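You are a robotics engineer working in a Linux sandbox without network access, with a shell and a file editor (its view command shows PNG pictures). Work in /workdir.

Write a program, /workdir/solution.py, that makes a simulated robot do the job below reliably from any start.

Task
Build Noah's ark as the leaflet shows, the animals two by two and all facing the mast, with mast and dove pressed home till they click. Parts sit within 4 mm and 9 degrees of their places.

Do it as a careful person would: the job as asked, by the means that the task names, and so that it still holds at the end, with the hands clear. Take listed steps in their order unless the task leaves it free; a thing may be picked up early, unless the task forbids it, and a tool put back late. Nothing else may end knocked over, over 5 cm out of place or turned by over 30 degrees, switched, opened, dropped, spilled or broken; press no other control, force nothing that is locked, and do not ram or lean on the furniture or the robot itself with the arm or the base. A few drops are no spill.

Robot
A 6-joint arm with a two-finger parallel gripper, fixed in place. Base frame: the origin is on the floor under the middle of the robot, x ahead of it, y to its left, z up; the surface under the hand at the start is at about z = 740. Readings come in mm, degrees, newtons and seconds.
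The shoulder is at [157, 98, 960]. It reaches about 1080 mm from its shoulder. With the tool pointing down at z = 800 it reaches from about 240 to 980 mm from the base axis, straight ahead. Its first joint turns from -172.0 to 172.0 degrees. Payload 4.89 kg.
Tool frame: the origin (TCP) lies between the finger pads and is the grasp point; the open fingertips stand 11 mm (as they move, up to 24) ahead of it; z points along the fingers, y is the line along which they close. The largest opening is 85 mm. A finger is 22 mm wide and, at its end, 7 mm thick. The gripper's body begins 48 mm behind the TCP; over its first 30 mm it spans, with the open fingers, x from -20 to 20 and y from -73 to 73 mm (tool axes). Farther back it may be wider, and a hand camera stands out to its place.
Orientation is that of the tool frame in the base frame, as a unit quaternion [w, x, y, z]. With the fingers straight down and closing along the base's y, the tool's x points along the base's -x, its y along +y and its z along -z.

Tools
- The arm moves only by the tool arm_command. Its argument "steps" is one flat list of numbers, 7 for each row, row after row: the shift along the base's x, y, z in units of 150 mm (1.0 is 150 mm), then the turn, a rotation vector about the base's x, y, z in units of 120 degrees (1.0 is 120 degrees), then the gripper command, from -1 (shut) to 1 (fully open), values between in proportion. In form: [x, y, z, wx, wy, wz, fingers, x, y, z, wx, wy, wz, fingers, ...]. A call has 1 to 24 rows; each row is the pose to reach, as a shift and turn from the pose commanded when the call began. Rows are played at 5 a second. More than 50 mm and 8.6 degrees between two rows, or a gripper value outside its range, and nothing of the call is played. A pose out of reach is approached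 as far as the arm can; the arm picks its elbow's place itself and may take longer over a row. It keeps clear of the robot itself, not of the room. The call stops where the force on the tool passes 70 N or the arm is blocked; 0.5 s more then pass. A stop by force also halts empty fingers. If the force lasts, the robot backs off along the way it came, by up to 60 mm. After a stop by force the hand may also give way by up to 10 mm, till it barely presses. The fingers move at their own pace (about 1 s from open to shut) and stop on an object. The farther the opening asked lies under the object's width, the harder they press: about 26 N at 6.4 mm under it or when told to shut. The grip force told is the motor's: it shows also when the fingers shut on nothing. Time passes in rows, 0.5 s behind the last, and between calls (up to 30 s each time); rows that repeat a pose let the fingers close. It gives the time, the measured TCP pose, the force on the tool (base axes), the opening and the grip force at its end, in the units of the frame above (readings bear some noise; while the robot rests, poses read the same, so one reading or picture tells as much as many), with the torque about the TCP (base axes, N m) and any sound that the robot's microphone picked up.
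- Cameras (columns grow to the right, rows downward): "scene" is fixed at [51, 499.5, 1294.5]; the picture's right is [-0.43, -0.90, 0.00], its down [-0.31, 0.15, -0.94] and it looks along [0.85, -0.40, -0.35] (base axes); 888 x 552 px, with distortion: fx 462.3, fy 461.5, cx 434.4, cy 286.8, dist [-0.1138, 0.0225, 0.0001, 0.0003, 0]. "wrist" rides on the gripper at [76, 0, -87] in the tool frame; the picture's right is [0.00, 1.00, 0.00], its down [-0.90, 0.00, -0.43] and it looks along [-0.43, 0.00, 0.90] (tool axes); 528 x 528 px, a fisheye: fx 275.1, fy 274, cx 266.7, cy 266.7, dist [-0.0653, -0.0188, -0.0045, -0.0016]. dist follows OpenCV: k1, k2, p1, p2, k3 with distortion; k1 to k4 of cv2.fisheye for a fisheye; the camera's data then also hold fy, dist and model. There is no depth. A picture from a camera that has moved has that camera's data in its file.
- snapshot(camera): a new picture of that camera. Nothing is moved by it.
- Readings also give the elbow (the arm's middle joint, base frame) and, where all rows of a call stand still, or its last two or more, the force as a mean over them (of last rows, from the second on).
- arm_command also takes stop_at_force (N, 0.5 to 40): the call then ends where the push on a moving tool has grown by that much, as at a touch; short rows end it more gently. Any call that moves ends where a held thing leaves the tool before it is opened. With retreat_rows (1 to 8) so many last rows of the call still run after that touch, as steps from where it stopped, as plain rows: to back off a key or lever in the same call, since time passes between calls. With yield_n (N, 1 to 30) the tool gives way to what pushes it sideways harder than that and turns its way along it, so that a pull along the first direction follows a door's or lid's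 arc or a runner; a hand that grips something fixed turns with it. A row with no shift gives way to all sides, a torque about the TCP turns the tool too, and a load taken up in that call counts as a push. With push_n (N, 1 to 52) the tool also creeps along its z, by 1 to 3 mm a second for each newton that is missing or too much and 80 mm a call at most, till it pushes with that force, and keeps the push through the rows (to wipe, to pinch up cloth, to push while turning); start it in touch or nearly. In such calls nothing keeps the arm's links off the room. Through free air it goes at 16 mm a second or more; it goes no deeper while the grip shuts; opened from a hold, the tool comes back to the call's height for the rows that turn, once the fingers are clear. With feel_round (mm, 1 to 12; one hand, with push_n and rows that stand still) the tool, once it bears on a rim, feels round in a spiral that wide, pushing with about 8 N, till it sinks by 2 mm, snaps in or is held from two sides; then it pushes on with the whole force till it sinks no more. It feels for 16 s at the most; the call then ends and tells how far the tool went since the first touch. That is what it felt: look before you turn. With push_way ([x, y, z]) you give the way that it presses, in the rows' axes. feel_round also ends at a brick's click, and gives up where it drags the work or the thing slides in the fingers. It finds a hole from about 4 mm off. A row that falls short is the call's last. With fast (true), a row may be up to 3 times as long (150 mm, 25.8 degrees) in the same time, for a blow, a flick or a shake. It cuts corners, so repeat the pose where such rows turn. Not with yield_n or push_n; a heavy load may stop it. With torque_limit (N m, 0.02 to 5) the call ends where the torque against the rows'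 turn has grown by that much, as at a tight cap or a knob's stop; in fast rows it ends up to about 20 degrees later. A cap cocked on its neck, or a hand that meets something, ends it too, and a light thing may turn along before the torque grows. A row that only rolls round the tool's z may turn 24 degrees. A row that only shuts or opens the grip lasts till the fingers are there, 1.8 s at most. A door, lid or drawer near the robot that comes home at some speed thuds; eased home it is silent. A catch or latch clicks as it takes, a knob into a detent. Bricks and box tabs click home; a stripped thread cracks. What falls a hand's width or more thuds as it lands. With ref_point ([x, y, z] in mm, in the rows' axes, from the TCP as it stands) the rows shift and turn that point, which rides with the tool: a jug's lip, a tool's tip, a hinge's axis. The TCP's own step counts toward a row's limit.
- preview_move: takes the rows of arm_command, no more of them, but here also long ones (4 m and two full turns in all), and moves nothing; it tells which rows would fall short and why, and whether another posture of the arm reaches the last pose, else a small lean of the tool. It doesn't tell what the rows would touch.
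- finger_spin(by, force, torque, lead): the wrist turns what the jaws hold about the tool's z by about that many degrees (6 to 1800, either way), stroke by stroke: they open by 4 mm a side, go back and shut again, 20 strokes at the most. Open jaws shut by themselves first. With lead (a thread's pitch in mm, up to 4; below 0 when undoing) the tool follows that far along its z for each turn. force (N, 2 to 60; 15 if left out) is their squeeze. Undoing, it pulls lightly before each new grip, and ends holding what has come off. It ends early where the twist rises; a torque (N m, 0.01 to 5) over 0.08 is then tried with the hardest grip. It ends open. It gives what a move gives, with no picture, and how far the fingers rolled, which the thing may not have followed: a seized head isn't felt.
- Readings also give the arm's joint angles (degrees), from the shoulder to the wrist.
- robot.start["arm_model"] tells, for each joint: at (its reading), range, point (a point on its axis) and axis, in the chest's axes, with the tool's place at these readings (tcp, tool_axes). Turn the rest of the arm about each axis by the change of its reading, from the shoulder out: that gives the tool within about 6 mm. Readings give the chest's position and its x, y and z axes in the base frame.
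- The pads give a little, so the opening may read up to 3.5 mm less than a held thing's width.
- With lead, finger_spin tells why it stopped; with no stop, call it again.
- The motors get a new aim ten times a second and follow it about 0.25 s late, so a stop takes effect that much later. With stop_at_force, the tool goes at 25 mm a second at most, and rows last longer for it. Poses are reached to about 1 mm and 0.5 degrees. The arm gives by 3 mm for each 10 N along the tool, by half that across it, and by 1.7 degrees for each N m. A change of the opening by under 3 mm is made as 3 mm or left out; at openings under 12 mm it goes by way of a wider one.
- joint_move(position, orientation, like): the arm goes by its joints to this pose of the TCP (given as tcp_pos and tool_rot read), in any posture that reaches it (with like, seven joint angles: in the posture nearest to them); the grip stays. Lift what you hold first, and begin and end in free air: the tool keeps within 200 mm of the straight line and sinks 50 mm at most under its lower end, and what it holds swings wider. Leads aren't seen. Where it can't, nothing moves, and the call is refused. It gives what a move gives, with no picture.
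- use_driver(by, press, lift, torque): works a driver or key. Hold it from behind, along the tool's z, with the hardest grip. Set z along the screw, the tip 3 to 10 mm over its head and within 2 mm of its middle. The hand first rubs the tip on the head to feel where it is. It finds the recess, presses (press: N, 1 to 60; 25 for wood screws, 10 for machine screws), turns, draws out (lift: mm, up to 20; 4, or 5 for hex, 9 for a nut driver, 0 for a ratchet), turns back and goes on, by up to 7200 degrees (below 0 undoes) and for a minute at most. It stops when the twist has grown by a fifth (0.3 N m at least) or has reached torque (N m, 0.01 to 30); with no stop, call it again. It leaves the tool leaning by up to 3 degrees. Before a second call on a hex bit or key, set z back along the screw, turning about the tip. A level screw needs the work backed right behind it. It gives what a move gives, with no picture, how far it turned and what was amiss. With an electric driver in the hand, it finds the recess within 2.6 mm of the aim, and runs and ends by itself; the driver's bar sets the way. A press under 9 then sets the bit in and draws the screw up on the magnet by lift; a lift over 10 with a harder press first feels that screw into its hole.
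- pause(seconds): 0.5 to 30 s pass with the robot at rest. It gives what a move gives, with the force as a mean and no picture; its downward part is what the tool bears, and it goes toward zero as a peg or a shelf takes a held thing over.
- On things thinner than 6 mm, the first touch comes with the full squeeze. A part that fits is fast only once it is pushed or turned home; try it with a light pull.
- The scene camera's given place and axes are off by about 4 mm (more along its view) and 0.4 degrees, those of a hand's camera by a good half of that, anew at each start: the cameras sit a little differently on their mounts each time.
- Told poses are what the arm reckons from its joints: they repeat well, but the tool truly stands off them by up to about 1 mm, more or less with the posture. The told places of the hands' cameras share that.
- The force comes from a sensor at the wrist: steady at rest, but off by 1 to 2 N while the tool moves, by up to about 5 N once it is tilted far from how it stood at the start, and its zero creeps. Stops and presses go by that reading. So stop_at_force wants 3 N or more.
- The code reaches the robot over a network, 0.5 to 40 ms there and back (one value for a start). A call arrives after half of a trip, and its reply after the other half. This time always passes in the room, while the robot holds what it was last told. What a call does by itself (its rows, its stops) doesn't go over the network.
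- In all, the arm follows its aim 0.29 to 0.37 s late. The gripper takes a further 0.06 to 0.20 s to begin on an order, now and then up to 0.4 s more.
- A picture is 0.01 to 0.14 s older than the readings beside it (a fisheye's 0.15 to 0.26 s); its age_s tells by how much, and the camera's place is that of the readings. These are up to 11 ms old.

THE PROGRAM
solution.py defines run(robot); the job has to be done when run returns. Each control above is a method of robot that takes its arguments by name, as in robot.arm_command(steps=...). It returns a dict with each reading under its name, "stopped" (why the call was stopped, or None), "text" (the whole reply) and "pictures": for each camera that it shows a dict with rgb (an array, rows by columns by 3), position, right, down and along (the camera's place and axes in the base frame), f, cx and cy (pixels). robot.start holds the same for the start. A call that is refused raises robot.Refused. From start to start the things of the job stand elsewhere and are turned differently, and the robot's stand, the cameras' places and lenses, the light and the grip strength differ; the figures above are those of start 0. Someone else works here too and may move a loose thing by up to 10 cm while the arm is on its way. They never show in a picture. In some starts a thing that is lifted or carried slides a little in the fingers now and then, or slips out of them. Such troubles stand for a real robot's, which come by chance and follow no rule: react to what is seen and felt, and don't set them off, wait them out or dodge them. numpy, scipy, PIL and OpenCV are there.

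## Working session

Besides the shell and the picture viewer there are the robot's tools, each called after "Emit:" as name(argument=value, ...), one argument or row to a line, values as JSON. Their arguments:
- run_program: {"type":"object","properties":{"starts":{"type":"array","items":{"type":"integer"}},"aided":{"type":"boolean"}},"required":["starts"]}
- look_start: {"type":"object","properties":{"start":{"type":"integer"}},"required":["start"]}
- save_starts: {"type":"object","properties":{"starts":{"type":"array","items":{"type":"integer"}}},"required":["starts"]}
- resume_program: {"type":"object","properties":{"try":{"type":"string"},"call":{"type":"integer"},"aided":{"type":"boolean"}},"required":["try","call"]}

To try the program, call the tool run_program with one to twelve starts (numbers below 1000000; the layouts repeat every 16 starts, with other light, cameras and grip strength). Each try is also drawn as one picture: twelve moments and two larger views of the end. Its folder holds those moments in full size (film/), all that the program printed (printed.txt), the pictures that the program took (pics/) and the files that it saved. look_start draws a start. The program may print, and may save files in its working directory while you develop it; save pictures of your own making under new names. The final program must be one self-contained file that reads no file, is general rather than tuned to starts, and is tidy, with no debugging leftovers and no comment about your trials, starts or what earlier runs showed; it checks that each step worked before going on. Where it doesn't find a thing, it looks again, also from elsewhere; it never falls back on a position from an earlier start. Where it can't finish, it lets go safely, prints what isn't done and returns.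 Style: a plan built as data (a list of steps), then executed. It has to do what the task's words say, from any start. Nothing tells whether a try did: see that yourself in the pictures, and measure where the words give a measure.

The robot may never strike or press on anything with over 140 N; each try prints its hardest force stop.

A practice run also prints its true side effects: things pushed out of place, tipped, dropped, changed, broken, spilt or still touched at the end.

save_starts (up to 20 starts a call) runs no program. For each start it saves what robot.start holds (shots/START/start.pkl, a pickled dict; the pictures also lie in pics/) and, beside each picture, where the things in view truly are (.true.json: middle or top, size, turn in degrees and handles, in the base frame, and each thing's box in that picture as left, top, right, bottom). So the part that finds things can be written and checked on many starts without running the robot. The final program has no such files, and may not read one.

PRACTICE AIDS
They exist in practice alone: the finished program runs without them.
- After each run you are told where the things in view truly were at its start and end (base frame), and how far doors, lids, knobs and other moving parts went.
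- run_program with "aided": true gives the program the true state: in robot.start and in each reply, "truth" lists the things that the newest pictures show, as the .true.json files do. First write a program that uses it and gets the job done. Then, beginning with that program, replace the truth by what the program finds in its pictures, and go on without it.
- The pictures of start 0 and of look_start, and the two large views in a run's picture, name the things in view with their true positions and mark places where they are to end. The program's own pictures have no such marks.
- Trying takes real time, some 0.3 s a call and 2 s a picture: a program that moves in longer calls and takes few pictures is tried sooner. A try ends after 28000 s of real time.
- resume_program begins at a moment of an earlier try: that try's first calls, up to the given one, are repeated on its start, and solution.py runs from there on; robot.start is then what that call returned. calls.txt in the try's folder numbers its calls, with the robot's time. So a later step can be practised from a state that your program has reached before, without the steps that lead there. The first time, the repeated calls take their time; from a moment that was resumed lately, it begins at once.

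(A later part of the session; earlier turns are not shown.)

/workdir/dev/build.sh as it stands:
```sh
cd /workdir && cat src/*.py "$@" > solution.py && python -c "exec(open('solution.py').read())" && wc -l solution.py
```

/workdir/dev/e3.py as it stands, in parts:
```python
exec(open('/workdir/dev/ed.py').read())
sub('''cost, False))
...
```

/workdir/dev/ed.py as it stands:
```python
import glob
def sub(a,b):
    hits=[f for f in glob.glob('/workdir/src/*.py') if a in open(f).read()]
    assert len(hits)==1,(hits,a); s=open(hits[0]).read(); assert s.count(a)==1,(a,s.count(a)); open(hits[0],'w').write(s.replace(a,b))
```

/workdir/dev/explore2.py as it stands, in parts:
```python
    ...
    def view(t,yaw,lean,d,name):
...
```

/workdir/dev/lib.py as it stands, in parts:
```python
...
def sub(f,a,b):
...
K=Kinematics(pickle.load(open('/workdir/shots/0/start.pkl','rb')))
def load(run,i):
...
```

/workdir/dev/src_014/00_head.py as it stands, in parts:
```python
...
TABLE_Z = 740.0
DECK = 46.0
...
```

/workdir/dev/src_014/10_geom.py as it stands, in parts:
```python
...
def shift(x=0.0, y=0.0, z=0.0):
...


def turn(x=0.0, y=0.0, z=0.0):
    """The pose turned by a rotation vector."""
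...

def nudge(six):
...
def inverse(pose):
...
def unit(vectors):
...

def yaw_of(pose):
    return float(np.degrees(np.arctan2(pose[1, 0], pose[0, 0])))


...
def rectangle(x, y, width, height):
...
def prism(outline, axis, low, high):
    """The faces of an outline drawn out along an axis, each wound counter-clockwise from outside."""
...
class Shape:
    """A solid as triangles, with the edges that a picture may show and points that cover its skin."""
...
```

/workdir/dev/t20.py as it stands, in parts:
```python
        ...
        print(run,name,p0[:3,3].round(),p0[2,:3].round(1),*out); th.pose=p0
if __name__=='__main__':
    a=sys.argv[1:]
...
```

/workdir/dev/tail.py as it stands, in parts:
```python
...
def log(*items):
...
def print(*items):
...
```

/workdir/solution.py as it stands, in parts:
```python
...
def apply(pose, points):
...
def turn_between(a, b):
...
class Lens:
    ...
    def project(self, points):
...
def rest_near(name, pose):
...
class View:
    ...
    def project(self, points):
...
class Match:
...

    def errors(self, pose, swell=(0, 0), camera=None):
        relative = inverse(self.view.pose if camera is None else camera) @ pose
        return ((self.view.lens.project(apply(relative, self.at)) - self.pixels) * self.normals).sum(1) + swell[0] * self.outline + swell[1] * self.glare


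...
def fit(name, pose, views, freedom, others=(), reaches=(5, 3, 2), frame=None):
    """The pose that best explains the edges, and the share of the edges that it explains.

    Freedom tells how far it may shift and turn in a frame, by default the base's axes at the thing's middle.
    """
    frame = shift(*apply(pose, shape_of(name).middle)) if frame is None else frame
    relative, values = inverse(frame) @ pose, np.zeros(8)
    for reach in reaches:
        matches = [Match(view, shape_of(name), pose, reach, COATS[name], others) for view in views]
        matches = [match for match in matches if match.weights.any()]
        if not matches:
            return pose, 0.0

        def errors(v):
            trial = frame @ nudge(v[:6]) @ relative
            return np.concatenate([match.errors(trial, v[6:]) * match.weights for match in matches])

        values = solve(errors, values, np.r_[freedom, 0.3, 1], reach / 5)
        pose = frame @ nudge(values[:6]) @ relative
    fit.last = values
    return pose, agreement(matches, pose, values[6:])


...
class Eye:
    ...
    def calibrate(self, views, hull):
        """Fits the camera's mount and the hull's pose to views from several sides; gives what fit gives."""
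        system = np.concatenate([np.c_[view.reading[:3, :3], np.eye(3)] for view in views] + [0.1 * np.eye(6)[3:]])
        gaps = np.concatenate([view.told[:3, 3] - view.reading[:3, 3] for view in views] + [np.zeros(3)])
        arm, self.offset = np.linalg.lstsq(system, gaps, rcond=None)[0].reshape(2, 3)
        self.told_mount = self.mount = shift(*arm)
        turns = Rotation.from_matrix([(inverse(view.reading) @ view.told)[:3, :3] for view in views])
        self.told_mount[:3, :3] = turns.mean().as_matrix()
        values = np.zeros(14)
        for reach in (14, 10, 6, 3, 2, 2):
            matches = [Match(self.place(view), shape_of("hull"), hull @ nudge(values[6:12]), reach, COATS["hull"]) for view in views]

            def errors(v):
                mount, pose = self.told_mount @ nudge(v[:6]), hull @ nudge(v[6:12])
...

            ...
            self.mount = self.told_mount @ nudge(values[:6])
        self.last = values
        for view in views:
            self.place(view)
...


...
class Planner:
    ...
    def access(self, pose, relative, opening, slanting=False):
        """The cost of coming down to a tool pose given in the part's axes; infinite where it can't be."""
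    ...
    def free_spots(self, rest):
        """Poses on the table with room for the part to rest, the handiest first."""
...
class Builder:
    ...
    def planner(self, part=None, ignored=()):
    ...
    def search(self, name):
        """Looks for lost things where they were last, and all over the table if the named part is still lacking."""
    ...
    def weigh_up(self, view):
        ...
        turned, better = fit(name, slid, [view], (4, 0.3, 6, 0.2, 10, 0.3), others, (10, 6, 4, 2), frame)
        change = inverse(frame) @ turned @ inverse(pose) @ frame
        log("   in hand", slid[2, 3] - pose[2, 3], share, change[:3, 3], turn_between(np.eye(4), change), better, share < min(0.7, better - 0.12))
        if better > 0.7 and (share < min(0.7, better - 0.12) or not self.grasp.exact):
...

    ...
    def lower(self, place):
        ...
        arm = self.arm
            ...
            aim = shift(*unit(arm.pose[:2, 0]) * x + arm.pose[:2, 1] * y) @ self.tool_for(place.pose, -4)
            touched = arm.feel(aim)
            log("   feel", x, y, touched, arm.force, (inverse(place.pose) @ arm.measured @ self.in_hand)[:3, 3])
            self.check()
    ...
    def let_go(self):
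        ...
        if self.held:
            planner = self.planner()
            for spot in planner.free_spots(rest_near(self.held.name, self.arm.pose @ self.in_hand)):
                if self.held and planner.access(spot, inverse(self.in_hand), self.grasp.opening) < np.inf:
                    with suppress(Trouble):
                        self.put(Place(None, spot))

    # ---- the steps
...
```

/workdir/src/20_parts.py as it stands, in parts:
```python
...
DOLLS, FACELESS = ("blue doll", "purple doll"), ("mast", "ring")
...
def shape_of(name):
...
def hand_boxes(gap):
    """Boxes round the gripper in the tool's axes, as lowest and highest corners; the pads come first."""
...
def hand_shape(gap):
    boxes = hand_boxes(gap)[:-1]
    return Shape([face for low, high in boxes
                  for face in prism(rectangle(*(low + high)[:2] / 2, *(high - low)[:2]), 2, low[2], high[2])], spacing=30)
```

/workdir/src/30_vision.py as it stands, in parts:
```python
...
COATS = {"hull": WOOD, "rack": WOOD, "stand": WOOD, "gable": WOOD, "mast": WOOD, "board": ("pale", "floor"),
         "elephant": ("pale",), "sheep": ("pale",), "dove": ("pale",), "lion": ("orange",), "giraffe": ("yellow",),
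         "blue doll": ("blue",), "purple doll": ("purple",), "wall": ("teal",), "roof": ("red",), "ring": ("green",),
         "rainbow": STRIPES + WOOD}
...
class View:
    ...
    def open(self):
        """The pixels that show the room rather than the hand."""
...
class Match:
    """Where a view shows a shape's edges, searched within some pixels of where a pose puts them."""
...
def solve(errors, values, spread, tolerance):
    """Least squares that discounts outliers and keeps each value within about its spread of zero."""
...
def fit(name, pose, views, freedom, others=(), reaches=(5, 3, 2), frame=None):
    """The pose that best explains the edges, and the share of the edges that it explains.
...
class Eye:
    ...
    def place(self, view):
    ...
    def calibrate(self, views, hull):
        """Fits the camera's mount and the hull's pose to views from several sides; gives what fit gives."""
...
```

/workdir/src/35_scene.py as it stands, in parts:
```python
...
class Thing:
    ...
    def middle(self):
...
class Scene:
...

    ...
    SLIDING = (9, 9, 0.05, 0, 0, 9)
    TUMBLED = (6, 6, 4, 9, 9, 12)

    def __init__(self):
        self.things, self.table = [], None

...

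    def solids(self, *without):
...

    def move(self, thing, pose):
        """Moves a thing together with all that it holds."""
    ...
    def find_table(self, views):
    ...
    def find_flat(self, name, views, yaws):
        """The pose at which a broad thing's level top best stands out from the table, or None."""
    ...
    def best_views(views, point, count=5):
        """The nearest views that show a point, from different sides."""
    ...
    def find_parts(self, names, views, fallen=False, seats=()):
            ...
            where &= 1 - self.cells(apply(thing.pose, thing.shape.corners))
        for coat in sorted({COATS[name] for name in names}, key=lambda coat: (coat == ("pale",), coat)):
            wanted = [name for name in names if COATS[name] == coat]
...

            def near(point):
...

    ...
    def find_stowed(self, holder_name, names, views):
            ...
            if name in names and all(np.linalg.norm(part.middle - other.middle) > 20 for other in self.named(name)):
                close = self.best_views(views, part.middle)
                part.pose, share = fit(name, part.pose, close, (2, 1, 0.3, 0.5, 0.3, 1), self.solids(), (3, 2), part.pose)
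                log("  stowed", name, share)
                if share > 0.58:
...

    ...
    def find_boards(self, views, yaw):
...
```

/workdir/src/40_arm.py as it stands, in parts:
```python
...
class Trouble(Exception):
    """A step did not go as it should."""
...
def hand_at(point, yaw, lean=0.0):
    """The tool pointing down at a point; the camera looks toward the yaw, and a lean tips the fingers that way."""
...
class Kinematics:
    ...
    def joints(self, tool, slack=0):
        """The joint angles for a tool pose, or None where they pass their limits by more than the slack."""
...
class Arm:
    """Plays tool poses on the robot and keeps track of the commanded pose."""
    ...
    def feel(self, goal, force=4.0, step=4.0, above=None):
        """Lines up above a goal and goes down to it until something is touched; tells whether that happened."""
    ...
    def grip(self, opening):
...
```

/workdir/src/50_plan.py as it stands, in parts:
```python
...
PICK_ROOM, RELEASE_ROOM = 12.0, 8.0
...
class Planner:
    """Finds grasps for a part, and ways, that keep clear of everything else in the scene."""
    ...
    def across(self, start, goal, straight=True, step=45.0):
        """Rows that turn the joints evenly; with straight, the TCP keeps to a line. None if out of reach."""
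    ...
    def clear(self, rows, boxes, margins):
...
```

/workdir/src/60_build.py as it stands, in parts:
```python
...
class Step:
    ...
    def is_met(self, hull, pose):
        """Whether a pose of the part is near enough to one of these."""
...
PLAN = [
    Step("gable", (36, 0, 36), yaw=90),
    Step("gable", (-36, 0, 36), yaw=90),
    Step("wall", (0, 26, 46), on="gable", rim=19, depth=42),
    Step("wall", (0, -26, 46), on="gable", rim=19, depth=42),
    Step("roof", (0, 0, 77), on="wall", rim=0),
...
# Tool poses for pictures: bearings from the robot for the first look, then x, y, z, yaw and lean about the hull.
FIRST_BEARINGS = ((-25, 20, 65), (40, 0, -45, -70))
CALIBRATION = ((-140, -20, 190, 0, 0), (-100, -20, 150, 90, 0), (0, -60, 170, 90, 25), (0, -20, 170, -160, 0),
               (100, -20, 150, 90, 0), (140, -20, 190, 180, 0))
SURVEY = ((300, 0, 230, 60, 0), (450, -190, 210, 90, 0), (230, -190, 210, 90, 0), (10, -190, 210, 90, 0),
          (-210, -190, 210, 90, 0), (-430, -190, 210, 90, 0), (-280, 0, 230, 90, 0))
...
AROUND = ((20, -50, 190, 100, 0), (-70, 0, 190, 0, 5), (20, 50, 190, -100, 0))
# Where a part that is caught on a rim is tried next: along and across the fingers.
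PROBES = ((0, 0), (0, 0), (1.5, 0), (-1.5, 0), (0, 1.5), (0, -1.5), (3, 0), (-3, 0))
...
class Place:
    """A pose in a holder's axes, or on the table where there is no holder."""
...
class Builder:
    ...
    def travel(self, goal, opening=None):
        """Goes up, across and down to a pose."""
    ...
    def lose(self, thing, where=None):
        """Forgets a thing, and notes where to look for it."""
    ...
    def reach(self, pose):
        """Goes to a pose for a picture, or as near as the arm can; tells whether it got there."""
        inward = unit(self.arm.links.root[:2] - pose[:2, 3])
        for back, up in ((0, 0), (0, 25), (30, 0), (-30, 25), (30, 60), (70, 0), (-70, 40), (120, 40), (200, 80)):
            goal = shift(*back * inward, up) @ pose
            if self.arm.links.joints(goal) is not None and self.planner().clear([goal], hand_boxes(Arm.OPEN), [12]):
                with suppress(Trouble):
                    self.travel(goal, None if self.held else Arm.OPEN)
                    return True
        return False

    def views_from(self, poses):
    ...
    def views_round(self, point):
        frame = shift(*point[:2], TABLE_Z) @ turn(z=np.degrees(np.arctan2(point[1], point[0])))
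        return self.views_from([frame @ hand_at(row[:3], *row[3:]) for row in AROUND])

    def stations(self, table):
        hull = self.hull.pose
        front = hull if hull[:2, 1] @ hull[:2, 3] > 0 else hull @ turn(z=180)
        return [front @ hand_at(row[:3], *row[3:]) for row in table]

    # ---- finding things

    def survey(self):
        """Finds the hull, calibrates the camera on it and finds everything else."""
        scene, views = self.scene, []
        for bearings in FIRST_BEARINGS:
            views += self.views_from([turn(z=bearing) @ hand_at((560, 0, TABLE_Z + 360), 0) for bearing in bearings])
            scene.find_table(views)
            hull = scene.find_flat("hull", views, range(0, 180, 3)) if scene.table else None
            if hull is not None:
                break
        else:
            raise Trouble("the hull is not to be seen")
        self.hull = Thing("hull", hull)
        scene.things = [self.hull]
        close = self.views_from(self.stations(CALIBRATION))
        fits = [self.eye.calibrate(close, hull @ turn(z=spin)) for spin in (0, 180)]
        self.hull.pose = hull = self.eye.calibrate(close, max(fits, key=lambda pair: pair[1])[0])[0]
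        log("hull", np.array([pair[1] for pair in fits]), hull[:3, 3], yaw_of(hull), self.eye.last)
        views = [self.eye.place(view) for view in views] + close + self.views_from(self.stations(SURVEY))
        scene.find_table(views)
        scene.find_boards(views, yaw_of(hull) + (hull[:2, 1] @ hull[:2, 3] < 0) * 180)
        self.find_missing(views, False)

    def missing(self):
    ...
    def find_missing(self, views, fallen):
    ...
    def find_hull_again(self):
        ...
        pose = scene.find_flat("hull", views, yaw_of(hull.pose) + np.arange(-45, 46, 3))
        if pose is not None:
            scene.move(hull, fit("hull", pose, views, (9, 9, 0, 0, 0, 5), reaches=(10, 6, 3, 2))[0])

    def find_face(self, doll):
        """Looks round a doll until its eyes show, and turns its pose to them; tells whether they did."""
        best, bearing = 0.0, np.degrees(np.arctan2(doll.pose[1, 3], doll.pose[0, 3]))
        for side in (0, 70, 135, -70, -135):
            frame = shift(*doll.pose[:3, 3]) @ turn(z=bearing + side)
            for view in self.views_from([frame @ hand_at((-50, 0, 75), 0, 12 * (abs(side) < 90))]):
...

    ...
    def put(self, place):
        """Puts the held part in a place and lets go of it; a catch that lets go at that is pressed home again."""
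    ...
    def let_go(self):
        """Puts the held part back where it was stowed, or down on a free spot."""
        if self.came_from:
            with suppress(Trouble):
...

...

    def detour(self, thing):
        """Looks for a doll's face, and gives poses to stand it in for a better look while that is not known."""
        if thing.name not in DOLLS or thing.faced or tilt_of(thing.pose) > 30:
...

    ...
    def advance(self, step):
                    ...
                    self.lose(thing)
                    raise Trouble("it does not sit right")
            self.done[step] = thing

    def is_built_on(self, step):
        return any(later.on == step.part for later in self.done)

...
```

```bash
cd /workdir && cp -r src dev/src_018 && cat > dev/e1.py <<'E'
exec(open('/workdir/dev/ed.py').read())
sub('''        inward = unit(self.arm.links.root[:2] - pose[:2, 3])
''','''        inward, held = unit(self.arm.links.root[:2] - pose[:2, 3]), self.held
''')
sub('''                with suppress(Trouble):
                    self.travel(goal, None if self.held else Arm.OPEN)
                    return True
        return False
''','''                try:
                    self.travel(goal, None if held else Arm.OPEN)
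                    return True
                except Trouble:
                    if self.held is not held:
                        raise
        return False
''')
sub('''    def survey(self):
        """Finds the hull, calibrates the camera on it and finds everything else."""
        scene, views = self.scene, []
        for bearings in FIRST_BEARINGS:
            views += self.views_from([turn(z=bearing) @ hand_at((560, 0, TABLE_Z + 360), 0) for bearing in bearings])
            scene.find_table(views)
            hull = scene.find_flat("hull", views, range(0, 180, 3)) if scene.table else None
            if hull is not None:
                break
        else:
            raise Trouble("the hull is not to be seen")
        self.hull = Thing("hull", hull)
        scene.things = [self.hull]
        close = self.views_from(self.stations(CALIBRATION))
        fits = [self.eye.calibrate(close, hull @ turn(z=spin)) for spin in (0, 180)]
        self.hull.pose = hull = self.eye.calibrate(close, max(fits, key=lambda pair: pair[1])[0])[0]
        log("hull", np.array([pair[1] for pair in fits]), hull[:3, 3], yaw_of(hull), self.eye.last)
        views = [self.eye.place(view) for view in views] + close + self.views_from(self.stations(SURVEY))
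        scene.find_table(views)
        scene.find_boards(views, yaw_of(hull) + (hull[:2, 1] @ hull[:2, 3] < 0) * 180)
        self.find_missing(views, False)
''','''    def find_hull(self):
        """Finds the hull and calibrates the camera on it; gives the views that this took."""
        scene = self.scene
        for bearings in FIRST_BEARINGS:
            scene.things = []
            views = self.views_from([turn(z=bearing) @ hand_at((560, 0, TABLE_Z + 360), 0) for bearing in bearings])
            scene.find_table(views)
            pose = scene.find_flat("hull", views, range(0, 180, 3)) if scene.table else None
            if pose is None:
                continue
            self.hull = Thing("hull", pose)
            scene.things.append(self.hull)
            close = self.views_from(self.stations(CALIBRATION))
            if len(close) > 2:
                pose, _ = max((self.eye.calibrate(close, pose @ turn(z=spin)) for spin in (0, 180)), key=itemgetter(1))
                self.hull.pose, share = self.eye.calibrate(close, pose)
                log("hull", share, self.hull.pose[:3, 3], yaw_of(self.hull.pose))
                if share > 0.75:
                    return [self.eye.place(view) for view in views] + close
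        raise Trouble("the hull is not to be seen")

    def survey(self):
        """Finds everything on the table."""
        views = self.find_hull() + self.views_from(self.stations(SURVEY))
        self.scene.find_table(views)
        self.scene.find_boards(views, yaw_of(self.front()))
        self.find_missing(views, False)
''')
sub('''    def stations(self, table):
        hull = self.hull.pose
        front = hull if hull[:2, 1] @ hull[:2, 3] > 0 else hull @ turn(z=180)
        return [front @ hand_at(row[:3], *row[3:]) for row in table]
''','''    def front(self):
        """The hull's pose, turned so that its y points away from the robot."""
        hull = self.hull.pose
        return hull if hull[:2, 1] @ hull[:2, 3] > 0 else hull @ turn(z=180)

    def stations(self, table):
        return [self.front() @ hand_at(row[:3], *row[3:]) for row in table]
''')
sub('FIRST_BEARINGS = ((-25, 20, 65), (40, 0, -45, -70))','FIRST_BEARINGS = ((-25, 20, 65), (75, 40, 5, -30, -65), (-45, -10, 25, 60))')
sub('''        if pose is not None:
            scene.move(hull, fit("hull", pose, views, (9, 9, 0, 0, 0, 5), reaches=(10, 6, 3, 2))[0])
''','''        if pose is not None:
            pose, share = fit("hull", pose, views, (9, 9, 0, 0, 0, 5), reaches=(10, 6, 3, 2))
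            log("hull again", share, pose[:3, 3] - hull.pose[:3, 3])
            if share > 0.4:
                scene.move(hull, pose)
''')
sub('''        best, bearing = 0.0, np.degrees(np.arctan2(doll.pose[1, 3], doll.pose[0, 3]))
        for side in (0, 70, 135, -70, -135):
''','''        best, bearing = 0.0, bearing_of(doll.middle)
        facing = (yaw_of(doll.pose) - bearing) % 360 - 180
        for side in sorted(FACE_SIDES, key=lambda side: abs(side - facing)) if doll.faced else FACE_SIDES:
''')
sub('''        frame = shift(*point[:2], TABLE_Z) @ turn(z=np.degrees(np.arctan2(point[1], point[0])))
''','''        frame = shift(*point[:2], TABLE_Z) @ turn(z=bearing_of(point))
''')
sub('''def yaw_of(pose):
    return float(np.degrees(np.arctan2(pose[1, 0], pose[0, 0])))
''','''def bearing_of(vector):
    return float(np.degrees(np.arctan2(vector[1], vector[0])))


def yaw_of(pose):
    return bearing_of(pose[:3, 0])
''')
sub('''# Where a part that is caught''','''# The sides from which a doll's face is looked for.
FACE_SIDES = (0, 70, 135, -70, -135)
# Where a part that is caught''')
sub('''                    raise Trouble("it does not sit right")
            self.done[step] = thing
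''','''                    raise Trouble("it does not sit right")
            if thing.name in DOLLS and self.find_face(thing) and not step.is_met(self.hull.pose, thing.pose):
                raise Trouble("it has turned in the fingers")
            self.done[step] = thing
''')
E
python dev/e1.py; grep -h "^hull \[\| hull \[0" runs/015*/log.txt | grep -v refit | sed 's/.*hull \[/[/' | cut -c1-50; python - <<'E'
exec(open('/workdir/dev/lib.py').read())
for r in sorted(glob.glob('/workdir/runs/01[56]*')):
    run=r.split('/')[-1]; n=len(glob.glob(r+'/v*.pkl')); sc=load(run,n-1)
    out=[]
    for d in [t for t in sc.things if t.name in DOLLS]:
        b=bearing_of(d.middle); f=(yaw_of(d.pose)-b)%360-180
        ok=[]
        for side in (-135,-100,-70,70,100,135):
            g=shift(*d.pose[:3,3])@turn(z=b+side)@hand_at((-50,0,75),0,12*(abs(side)<90))
            ok.append(int(K.joints(g) is not None)+2*int(Planner(sc,K).clear([g],hand_boxes(85),[12])))
        out.append((round(f),ok))
    print(run,out)
E
```

```text
[0.87, 0.99] [679.03, 290.32, 740.0] -45.04 [0.23,
[0.86, 0.98] [794.63, -64.35, 740.0] -90.38 [0.86,
[0.85, 0.97] [843.52, 63.21, 740.0] -86.72 [-0.56,
[0.86, 0.98] [713.68, 255.33, 740.0] -44.82 [0.17,
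[0.86, 0.98] [659.89, 394.42, 740.0] -47.06 [0.6, 
[0.84, 0.95] [650.41, 358.75, 740.0] -45.82 [-1.37
[0.86, 0.98] [791.89, 398.45, 740.0] -46.19 [0.4, 
[0.87, 0.98] [700.08, 343.09, 740.0] -47.67 [1.48,
[0.86, 0.97] [664.82, 361.47, 740.0] -46.05 [-1.41
[0.86, 0.98] [752.43, 90.44, 740.0] -88.77 [-1.35,
[0.86, 0.98] [766.93, 188.75, 740.0] -40.6 [1.39, 
[0.87, 0.98] [653.91, 338.21, 740.0] -43.32 [2.33,
015_start23 [(97, [3, 3, 3, 3, 3, 3]), (97, [3, 3, 3, 3, 3, 3])]
015_start24 [(81, [3, 3, 3, 3, 3, 3]), (81, [3, 3, 3, 3, 3, 3])]
015_start25 [(76, [3, 3, 3, 3, 3, 3]), (77, [3, 3, 3, 3, 3, 3])]
015_start26 [(102, [3, 3, 3, 3, 3, 3]), (101, [3, 3, 3, 3, 3, 3])]
015_start27 [(88, [3, 3, 3, 3, 3, 3]), (88, [3, 3, 3, 3, 3, 3])]
015_start28 [(91, [3, 3, 3, 3, 3, 3]), (91, [3, 3, 3, 3, 3, 3])]
015_start29 [(95, [3, 3, 3, 3, 3, 3]), (95, [3, 3, 3, 3, 3, 3])]
015_start30 [(92, [3, 3, 3, 3, 3, 3]), (92, [3, 3, 3, 3, 3, 3])]
015_start31 [(91, [3, 3, 3, 3, 3, 3]), (91, [3, 3, 3, 3, 3, 3])]
015_start32 [(70, [3, 3, 3, 3, 3, 3]), (71, [3, 3, 3, 3, 3, 3])]
015_start33 [(114, [3, 3, 3, 3, 3, 3]), (112, [3, 3, 3, 3, 3, 3])]
015_start34 [(95, [3, 3, 3, 3, 3, 3]), (94, [3, 3, 3, 3, 3, 3])]
016_start35 [(92, [3, 3, 3, 3, 3, 3]), (92, [3, 3, 3, 3, 3, 3])]
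016_start36 [(91, [3, 3, 3, 3, 3, 3]), (91, [3, 3, 3, 3, 3, 3])]
016_start37 [(99, [3, 3, 3, 3, 3, 3]), (99, [3, 3, 3, 3, 3, 3])]
016_start38 [(89, [3, 3, 3, 3, 3, 3]), (89, [3, 3, 3, 3, 3, 3])]
016_start39 [(-168, [1, 1, 1, 1, 3, 3]), (-164, [3, 3, 1, 3, 3, 3])]
016_start40 [(81, [3, 3, 3, 3, 3, 3]), (81, [3, 3, 3, 3, 3, 3])]
```

```bash
cd /workdir && cat > dev/e2.py <<'E'
exec(open('/workdir/dev/ed.py').read())
sub('''            if thing.name in DOLLS and self.find_face(thing) and not step.is_met(self.hull.pose, thing.pose):
                raise Trouble("it has turned in the fingers")
''','''            if thing.name in DOLLS:
                self.check_face(thing, place)
''')
sub('''    def detour(self, thing):
''','''    def check_face(self, doll, place):
        """Raises if a doll has turned about its axis on the way to its place."""
        spin = yaw_of(inverse(place.pose) @ doll.pose) if self.find_face(doll) else 0
        doll.pose = place.pose @ turn(z=spin)
        log("   face", spin)
        if abs(spin) > 6.5:
            raise Trouble("it has turned in the fingers")

    def detour(self, thing):
''')
sub('''        """Puts the held part back where it was stowed, or down on a free spot."""
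''','''        """Puts the held part back where it was stowed, or on a free spot, or else down on what lies below."""
''')
sub('''                    with suppress(Trouble):
                        self.put(Place(None, spot))
''','''                    with suppress(Trouble):
                        self.put(Place(None, spot))
        if self.held:
            above = self.arm.pose
            with suppress(Trouble):
                self.arm.feel(shift(z=TABLE_Z - above[2, 3]) @ above)
                self.arm.grip(self.arm.gap + RELEASE_ROOM)
                self.lose(self.held, self.arm.pose[:3, 3])
                self.arm.move(above, 15)
''')
E
python dev/e2.py; grep -h "   eyes" runs/01*/log.txt | awk '{print $3}' | sort -n | uniq -c | awk '{printf "%s:%s ", $2,$1}'; cat dev/drop.py
```

```text
0.0:62 0.01:30 0.02:41 0.03:24 0.04:22 0.05:8 0.06:7 0.07:6 0.08:4 0.1:2 0.11:3 0.12:2 0.13:4 0.14:1 0.15:6 0.16:4 0.17:2 0.18:3 0.19:3 0.2:1 0.21:3 0.22:1 0.24:2 0.25:3 0.26:5 0.27:5 0.28:5 0.29:6 0.31:2 0.32:3 0.33:3 0.34:3 0.35:2 0.36:4 0.37:2 0.38:2 0.39:6 0.4:5 0.41:3 0.42:1 0.44:2 0.45:1 0.46:2 0.47:1 0.48:1 0.5:1 0.51:1 0.53:1 

import random
ROUNDS = 1
DROP = dict(p=0.4, only=None)
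_line_up, _R, _DROPPED = Builder.line_up, [], set()
def _lu(self, place):
    if not _R: _R.append(random.Random(int(self.eye.mount[0, 3] * 1000)))
    R, robot, key = _R[0], self.arm.robot, tuple(place.local[:3, 3].round())
    if place.holder is not self.hull or key in _DROPPED: return _line_up(self, place)
    _DROPPED.add(key)
    if R.random() > (DROP["only"].get(self.held.name, DROP["p"]) if DROP["only"] else DROP["p"]): return _line_up(self, place)
    play, arm = self.arm.play, self.arm
    def bad(poses, opening=None, **kw):
        del arm.play
        k = R.randrange(max(1, len(poses)))
        first = max(0, k - 12)
        if first: play(poses[:first])
        rows = (poses + poses[-1:] * 5)[first:k + 4]; o = arm.pose
        steps = [[*(p[:3, 3] - o[:3, 3]) / 150, *turn_between(o, p) / 120, -1 if i + first < k else 2 * (arm.gap + 5) / 85 - 1] for i, p in enumerate(rows)]
        arm.note(robot.arm_command(steps=np.ravel(steps).tolist())); arm._follow(rows[-1])
        log("DROPPED", self.held.name, k, len(poses))
        play([arm.pose] * 3, arm.gap + 3); play(arm.line(arm.pose @ shift(z=-30))); arm.grip(0)
        if arm.gap > 2.5: return "still held"
    arm.play = bad
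    return _line_up(self, place)
Builder.line_up = _lu
def print(*items):
    _out("!!", *items)
    if items[0][0].isupper(): builtins.print(*items)
```

```bash
cd /workdir && cat > dev/e3.py <<'E'
exec(open('/workdir/dev/ed.py').read())
sub('''            planner = self.planner()
            for spot in planner.free_spots(rest_near(self.held.name, self.arm.pose @ self.in_hand)):
                if self.held and planner.access(spot, inverse(self.in_hand), self.grasp.opening) < np.inf:
                    with suppress(Trouble):
                        self.put(Place(None, spot))
''','''            planner, hold = self.planner(), (inverse(self.in_hand), self.grasp.opening)
            spots = planner.free_spots(rest_near(self.held.name, self.arm.pose @ self.in_hand))
            for spot in islice((spot for spot in spots if self.held and planner.access(spot, *hold) < np.inf), 4):
                with suppress(Trouble):
                    self.put(Place(None, spot))
''')
sub('''    fit.last = values
''','')
sub('''        self.last = values
''','')
sub('''        change = inverse(frame) @ turned @ inverse(pose) @ frame
        log("   in hand", slid[2, 3] - pose[2, 3], share, change[:3, 3], turn_between(np.eye(4), change), better,''','''        log("   in hand", slid[2, 3] - pose[2, 3], share, (change := inverse(frame) @ turned @ inverse(pose) @ frame)[:3, 3], turn_between(np.eye(4), change), better,''')
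sub('''            touched = arm.feel(aim)
            log("   feel", x, y, touched,''','''            arm.feel(aim)
            log("   feel", x, y, bool(arm.reply["stopped"]),''')
sub('''        return ((self.view.lens.project(apply(relative, self.at)) - self.pixels) * self.normals).sum(1) + swell[0] * self.outline + swell[1] * self.glare
''','''        gaps = self.view.lens.project(apply(relative, self.at)) - self.pixels
        return (gaps * self.normals).sum(1) + swell[0] * self.outline + swell[1] * self.glare
''')
sub('''    def errors(self, pose, swell=(0, 0), camera=None):
''','''    def errors(self, pose, swell, camera=None):
        """How far each edge lies off, in pixels; the swell allows for outlines and bright sides that look larger."""
''')
E
python dev/e3.py
cat > dev/final.py <<'E'
import glob,re
s=''.join(open(f).read() for f in sorted(glob.glob('/workdir/src/*.py')))
s=re.sub(r'def log\(\*items\):\n.*\n\n\n','',s)
s=re.sub(r'(?m)^ *(if [^\n]*: )?log\(.*\n','',s)
assert not re.search(r'(?<![.\w])log\(',s)
open('/workdir/solution.py','w').write(s); exec(compile(s,'solution.py','exec'),{'__name__':'__main__'})
L=s.split('\n'); print(len(L),'lines')
for i,l in enumerate(L):
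    if len(l)>120: print(i+1,l)
E
python dev/final.py; python -m pyflakes solution.py 2>&1 | head; ls runs/018_start47 | grep -v "^v[0-9]"; ls; python - <<'E'
import ast,re,collections
s=open('/workdir/solution.py').read(); t=ast.parse(s)
names=set()
for n in ast.walk(t):
    if isinstance(n,(ast.FunctionDef,ast.ClassDef)): names.add(n.name)
    elif isinstance(n,ast.Name) and isinstance(n.ctx,ast.Store): names.add(n.id)
    elif isinstance(n,ast.Attribute) and isinstance(n.ctx,ast.Store): names.add(n.attr)
    elif isinstance(n,ast.alias): names.add(n.asname or n.name)
    elif isinstance(n,ast.arg): names.add(n.arg)
used={n.id for n in ast.walk(t) if isinstance(n,ast.Name) and isinstance(n.ctx,ast.Load)}|{n.attr for n in ast.walk(t) if isinstance(n,ast.Attribute) and isinstance(n.ctx,ast.Load)}
print(sorted(names-used))
E
```

```text
2024 lines
448                   for face in prism(rectangle(*(low + high)[:2] / 2, *(high - low)[:2]), 2, low[2], high[2])], spacing=30)
615         values = values - np.linalg.solve(weighted @ slopes.T + np.diag(stiffness), weighted @ error + stiffness * values)
685             matches = [Match(self.place(view), shape_of("hull"), hull @ nudge(values[6:12]), reach, COATS["hull"]) for view in views]
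954             heights = [8, 25, DECK + 8, DECK + 25, DECK + 55] if fallen else [min(shape_of(name).middle[2] for name in wanted)]
958             for point in chain(islice(self.peaks(views, list(images.values()), heights, where), len(wanted) + 4), hints):
960                 for guess in (partial(self.guesses, fallen=fallen), self.leaning_guesses)[:1 + fallen] if len(chosen) > fallen else ():
988                 part.pose, share = fit(name, part.pose, close, (2, 1, 0.3, 0.5, 0.3, 1), self.solids(), (3, 2), part.pose)
1192            "rainbow": [((x, 0, z), line, width) for x in (-45.5, 45.5) for z in (58, 20) for line, width in ((X, 21), (Y, 8))]
1424                 for point, lean, yaw in product(top[np.argsort(-top @ way)][len(top) // 6::8], (0, 20, 40), range(0, 360, 30)):
1465             legs = [self.across(start, first, step=30), self.across(first, last, straight), self.across(last, goal, step=25)]
1679         return list((Counter(step.part for step in PLAN) - Counter(thing.name for thing in self.scene.things)).elements())
python3.13: No module named pyflakes
calls.txt
film
film.png
log.txt
pics
printed.txt
solution.py
dev
pics
runs
shots
solution.py
src
start0
v
['_', '__init__', 'run']
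```

```bash
cd /workdir && cat > dev/e4.py <<'E'
exec(open('/workdir/dev/ed.py').read())
sub('''    boxes = hand_boxes(gap)[:-1]
    return Shape([face for low, high in boxes
                  for face in prism(rectangle(*(low + high)[:2] / 2, *(high - low)[:2]), 2, low[2], high[2])], spacing=30)
''','''    boxes = [prism(rectangle(*(low + high)[:2] / 2, *(high - low)[:2]), 2, low[2], high[2])
             for low, high in hand_boxes(gap)[:-1]]
    return Shape(list(chain(*boxes)), spacing=30)
''')
sub('''        values = values - np.linalg.solve(weighted @ slopes.T + np.diag(stiffness), weighted @ error + stiffness * values)
''','''        curvature = weighted @ slopes.T + np.diag(stiffness)
        values = values - np.linalg.solve(curvature, weighted @ error + stiffness * values)
''')
sub('''            matches = [Match(self.place(view), shape_of("hull"), hull @ nudge(values[6:12]), reach, COATS["hull"]) for view in views]
''','''            matches = [Match(self.place(view), shape_of("hull"), hull @ nudge(values[6:12]), reach, COATS["hull"])
                       for view in views]
''')
sub('''            heights = [8, 25, DECK + 8, DECK + 25, DECK + 55] if fallen else [min(shape_of(name).middle[2] for name in wanted)]
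''','''            heights = self.LEVELS if fallen else [min(shape_of(name).middle[2] for name in wanted)]
            peaks = islice(self.peaks(views, list(images.values()), heights, where), len(wanted) + 4)
''')
sub('''    TUMBLED = (6, 6, 4, 9, 9, 12)
''','''    TUMBLED = (6, 6, 4, 9, 9, 12)
    LEVELS = (8, 25, DECK + 8, DECK + 25, DECK + 55)  # the heights at which a fallen part is looked for
''')
sub('''            for point in chain(islice(self.peaks(views, list(images.values()), heights, where), len(wanted) + 4), hints):
                chosen = near(point)
                for guess in (partial(self.guesses, fallen=fallen), self.leaning_guesses)[:1 + fallen] if len(chosen) > fallen else ():
''','''            for point in chain(peaks, hints):
                chosen = near(point)
                for guess in guessers if len(chosen) >= (2 if fallen else 1) else ():
''')
sub('''        for coat in sorted({COATS[name] for name in names},''','''        guessers = [partial(self.guesses, fallen=fallen)] + ([self.leaning_guesses] if fallen else [])
        for coat in sorted({COATS[name] for name in names},''')
sub('''                close = self.best_views(views, part.middle)
                part.pose, share = fit(name, part.pose, close, (2, 1, 0.3, 0.5, 0.3, 1), self.solids(), (3, 2), part.pose)
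''','''                close, play = self.best_views(views, part.middle), (2, 1, 0.3, 0.5, 0.3, 1)
                part.pose, share = fit(name, part.pose, close, play, self.solids(), (3, 2), part.pose)
''')
sub('''           "rainbow": [((x, 0, z), line, width) for x in (-45.5, 45.5) for z in (58, 20) for line, width in ((X, 21), (Y, 8))]
                      + [((0, 0, 113.5), Z, 21), ((0, 0, 113.5), Y, 8)],
''','''           "rainbow": [((x, 0, z), *hold) for x, z, hold in product((-45.5, 45.5), (58, 20), ((X, 21), (Y, 8)))]
                      + [((0, 0, 113.5), Z, 21), ((0, 0, 113.5), Y, 8)],
''')
sub('''                for point, lean, yaw in product(top[np.argsort(-top @ way)][len(top) // 6::8], (0, 20, 40), range(0, 360, 30)):
''','''                points = top[np.argsort(-top @ way)][len(top) // 6::8]
                for point, lean, yaw in product(points, (0, 20, 40), range(0, 360, 30)):
''')
sub('''            legs = [self.across(start, first, step=30), self.across(first, last, straight), self.across(last, goal, step=25)]
''','''            legs = [self.across(start, first, step=30), self.across(first, last, straight),
                    self.across(last, goal, step=25)]
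''')
sub('''        return list((Counter(step.part for step in PLAN) - Counter(thing.name for thing in self.scene.things)).elements())
''','''        known = Counter(thing.name for thing in self.scene.things)
        return list((Counter(step.part for step in PLAN) - known).elements())
''')
E
python dev/e4.py; python dev/final.py; sh dev/build.sh dev/tail.py
```

```text
2032 lines
2084 solution.py
```

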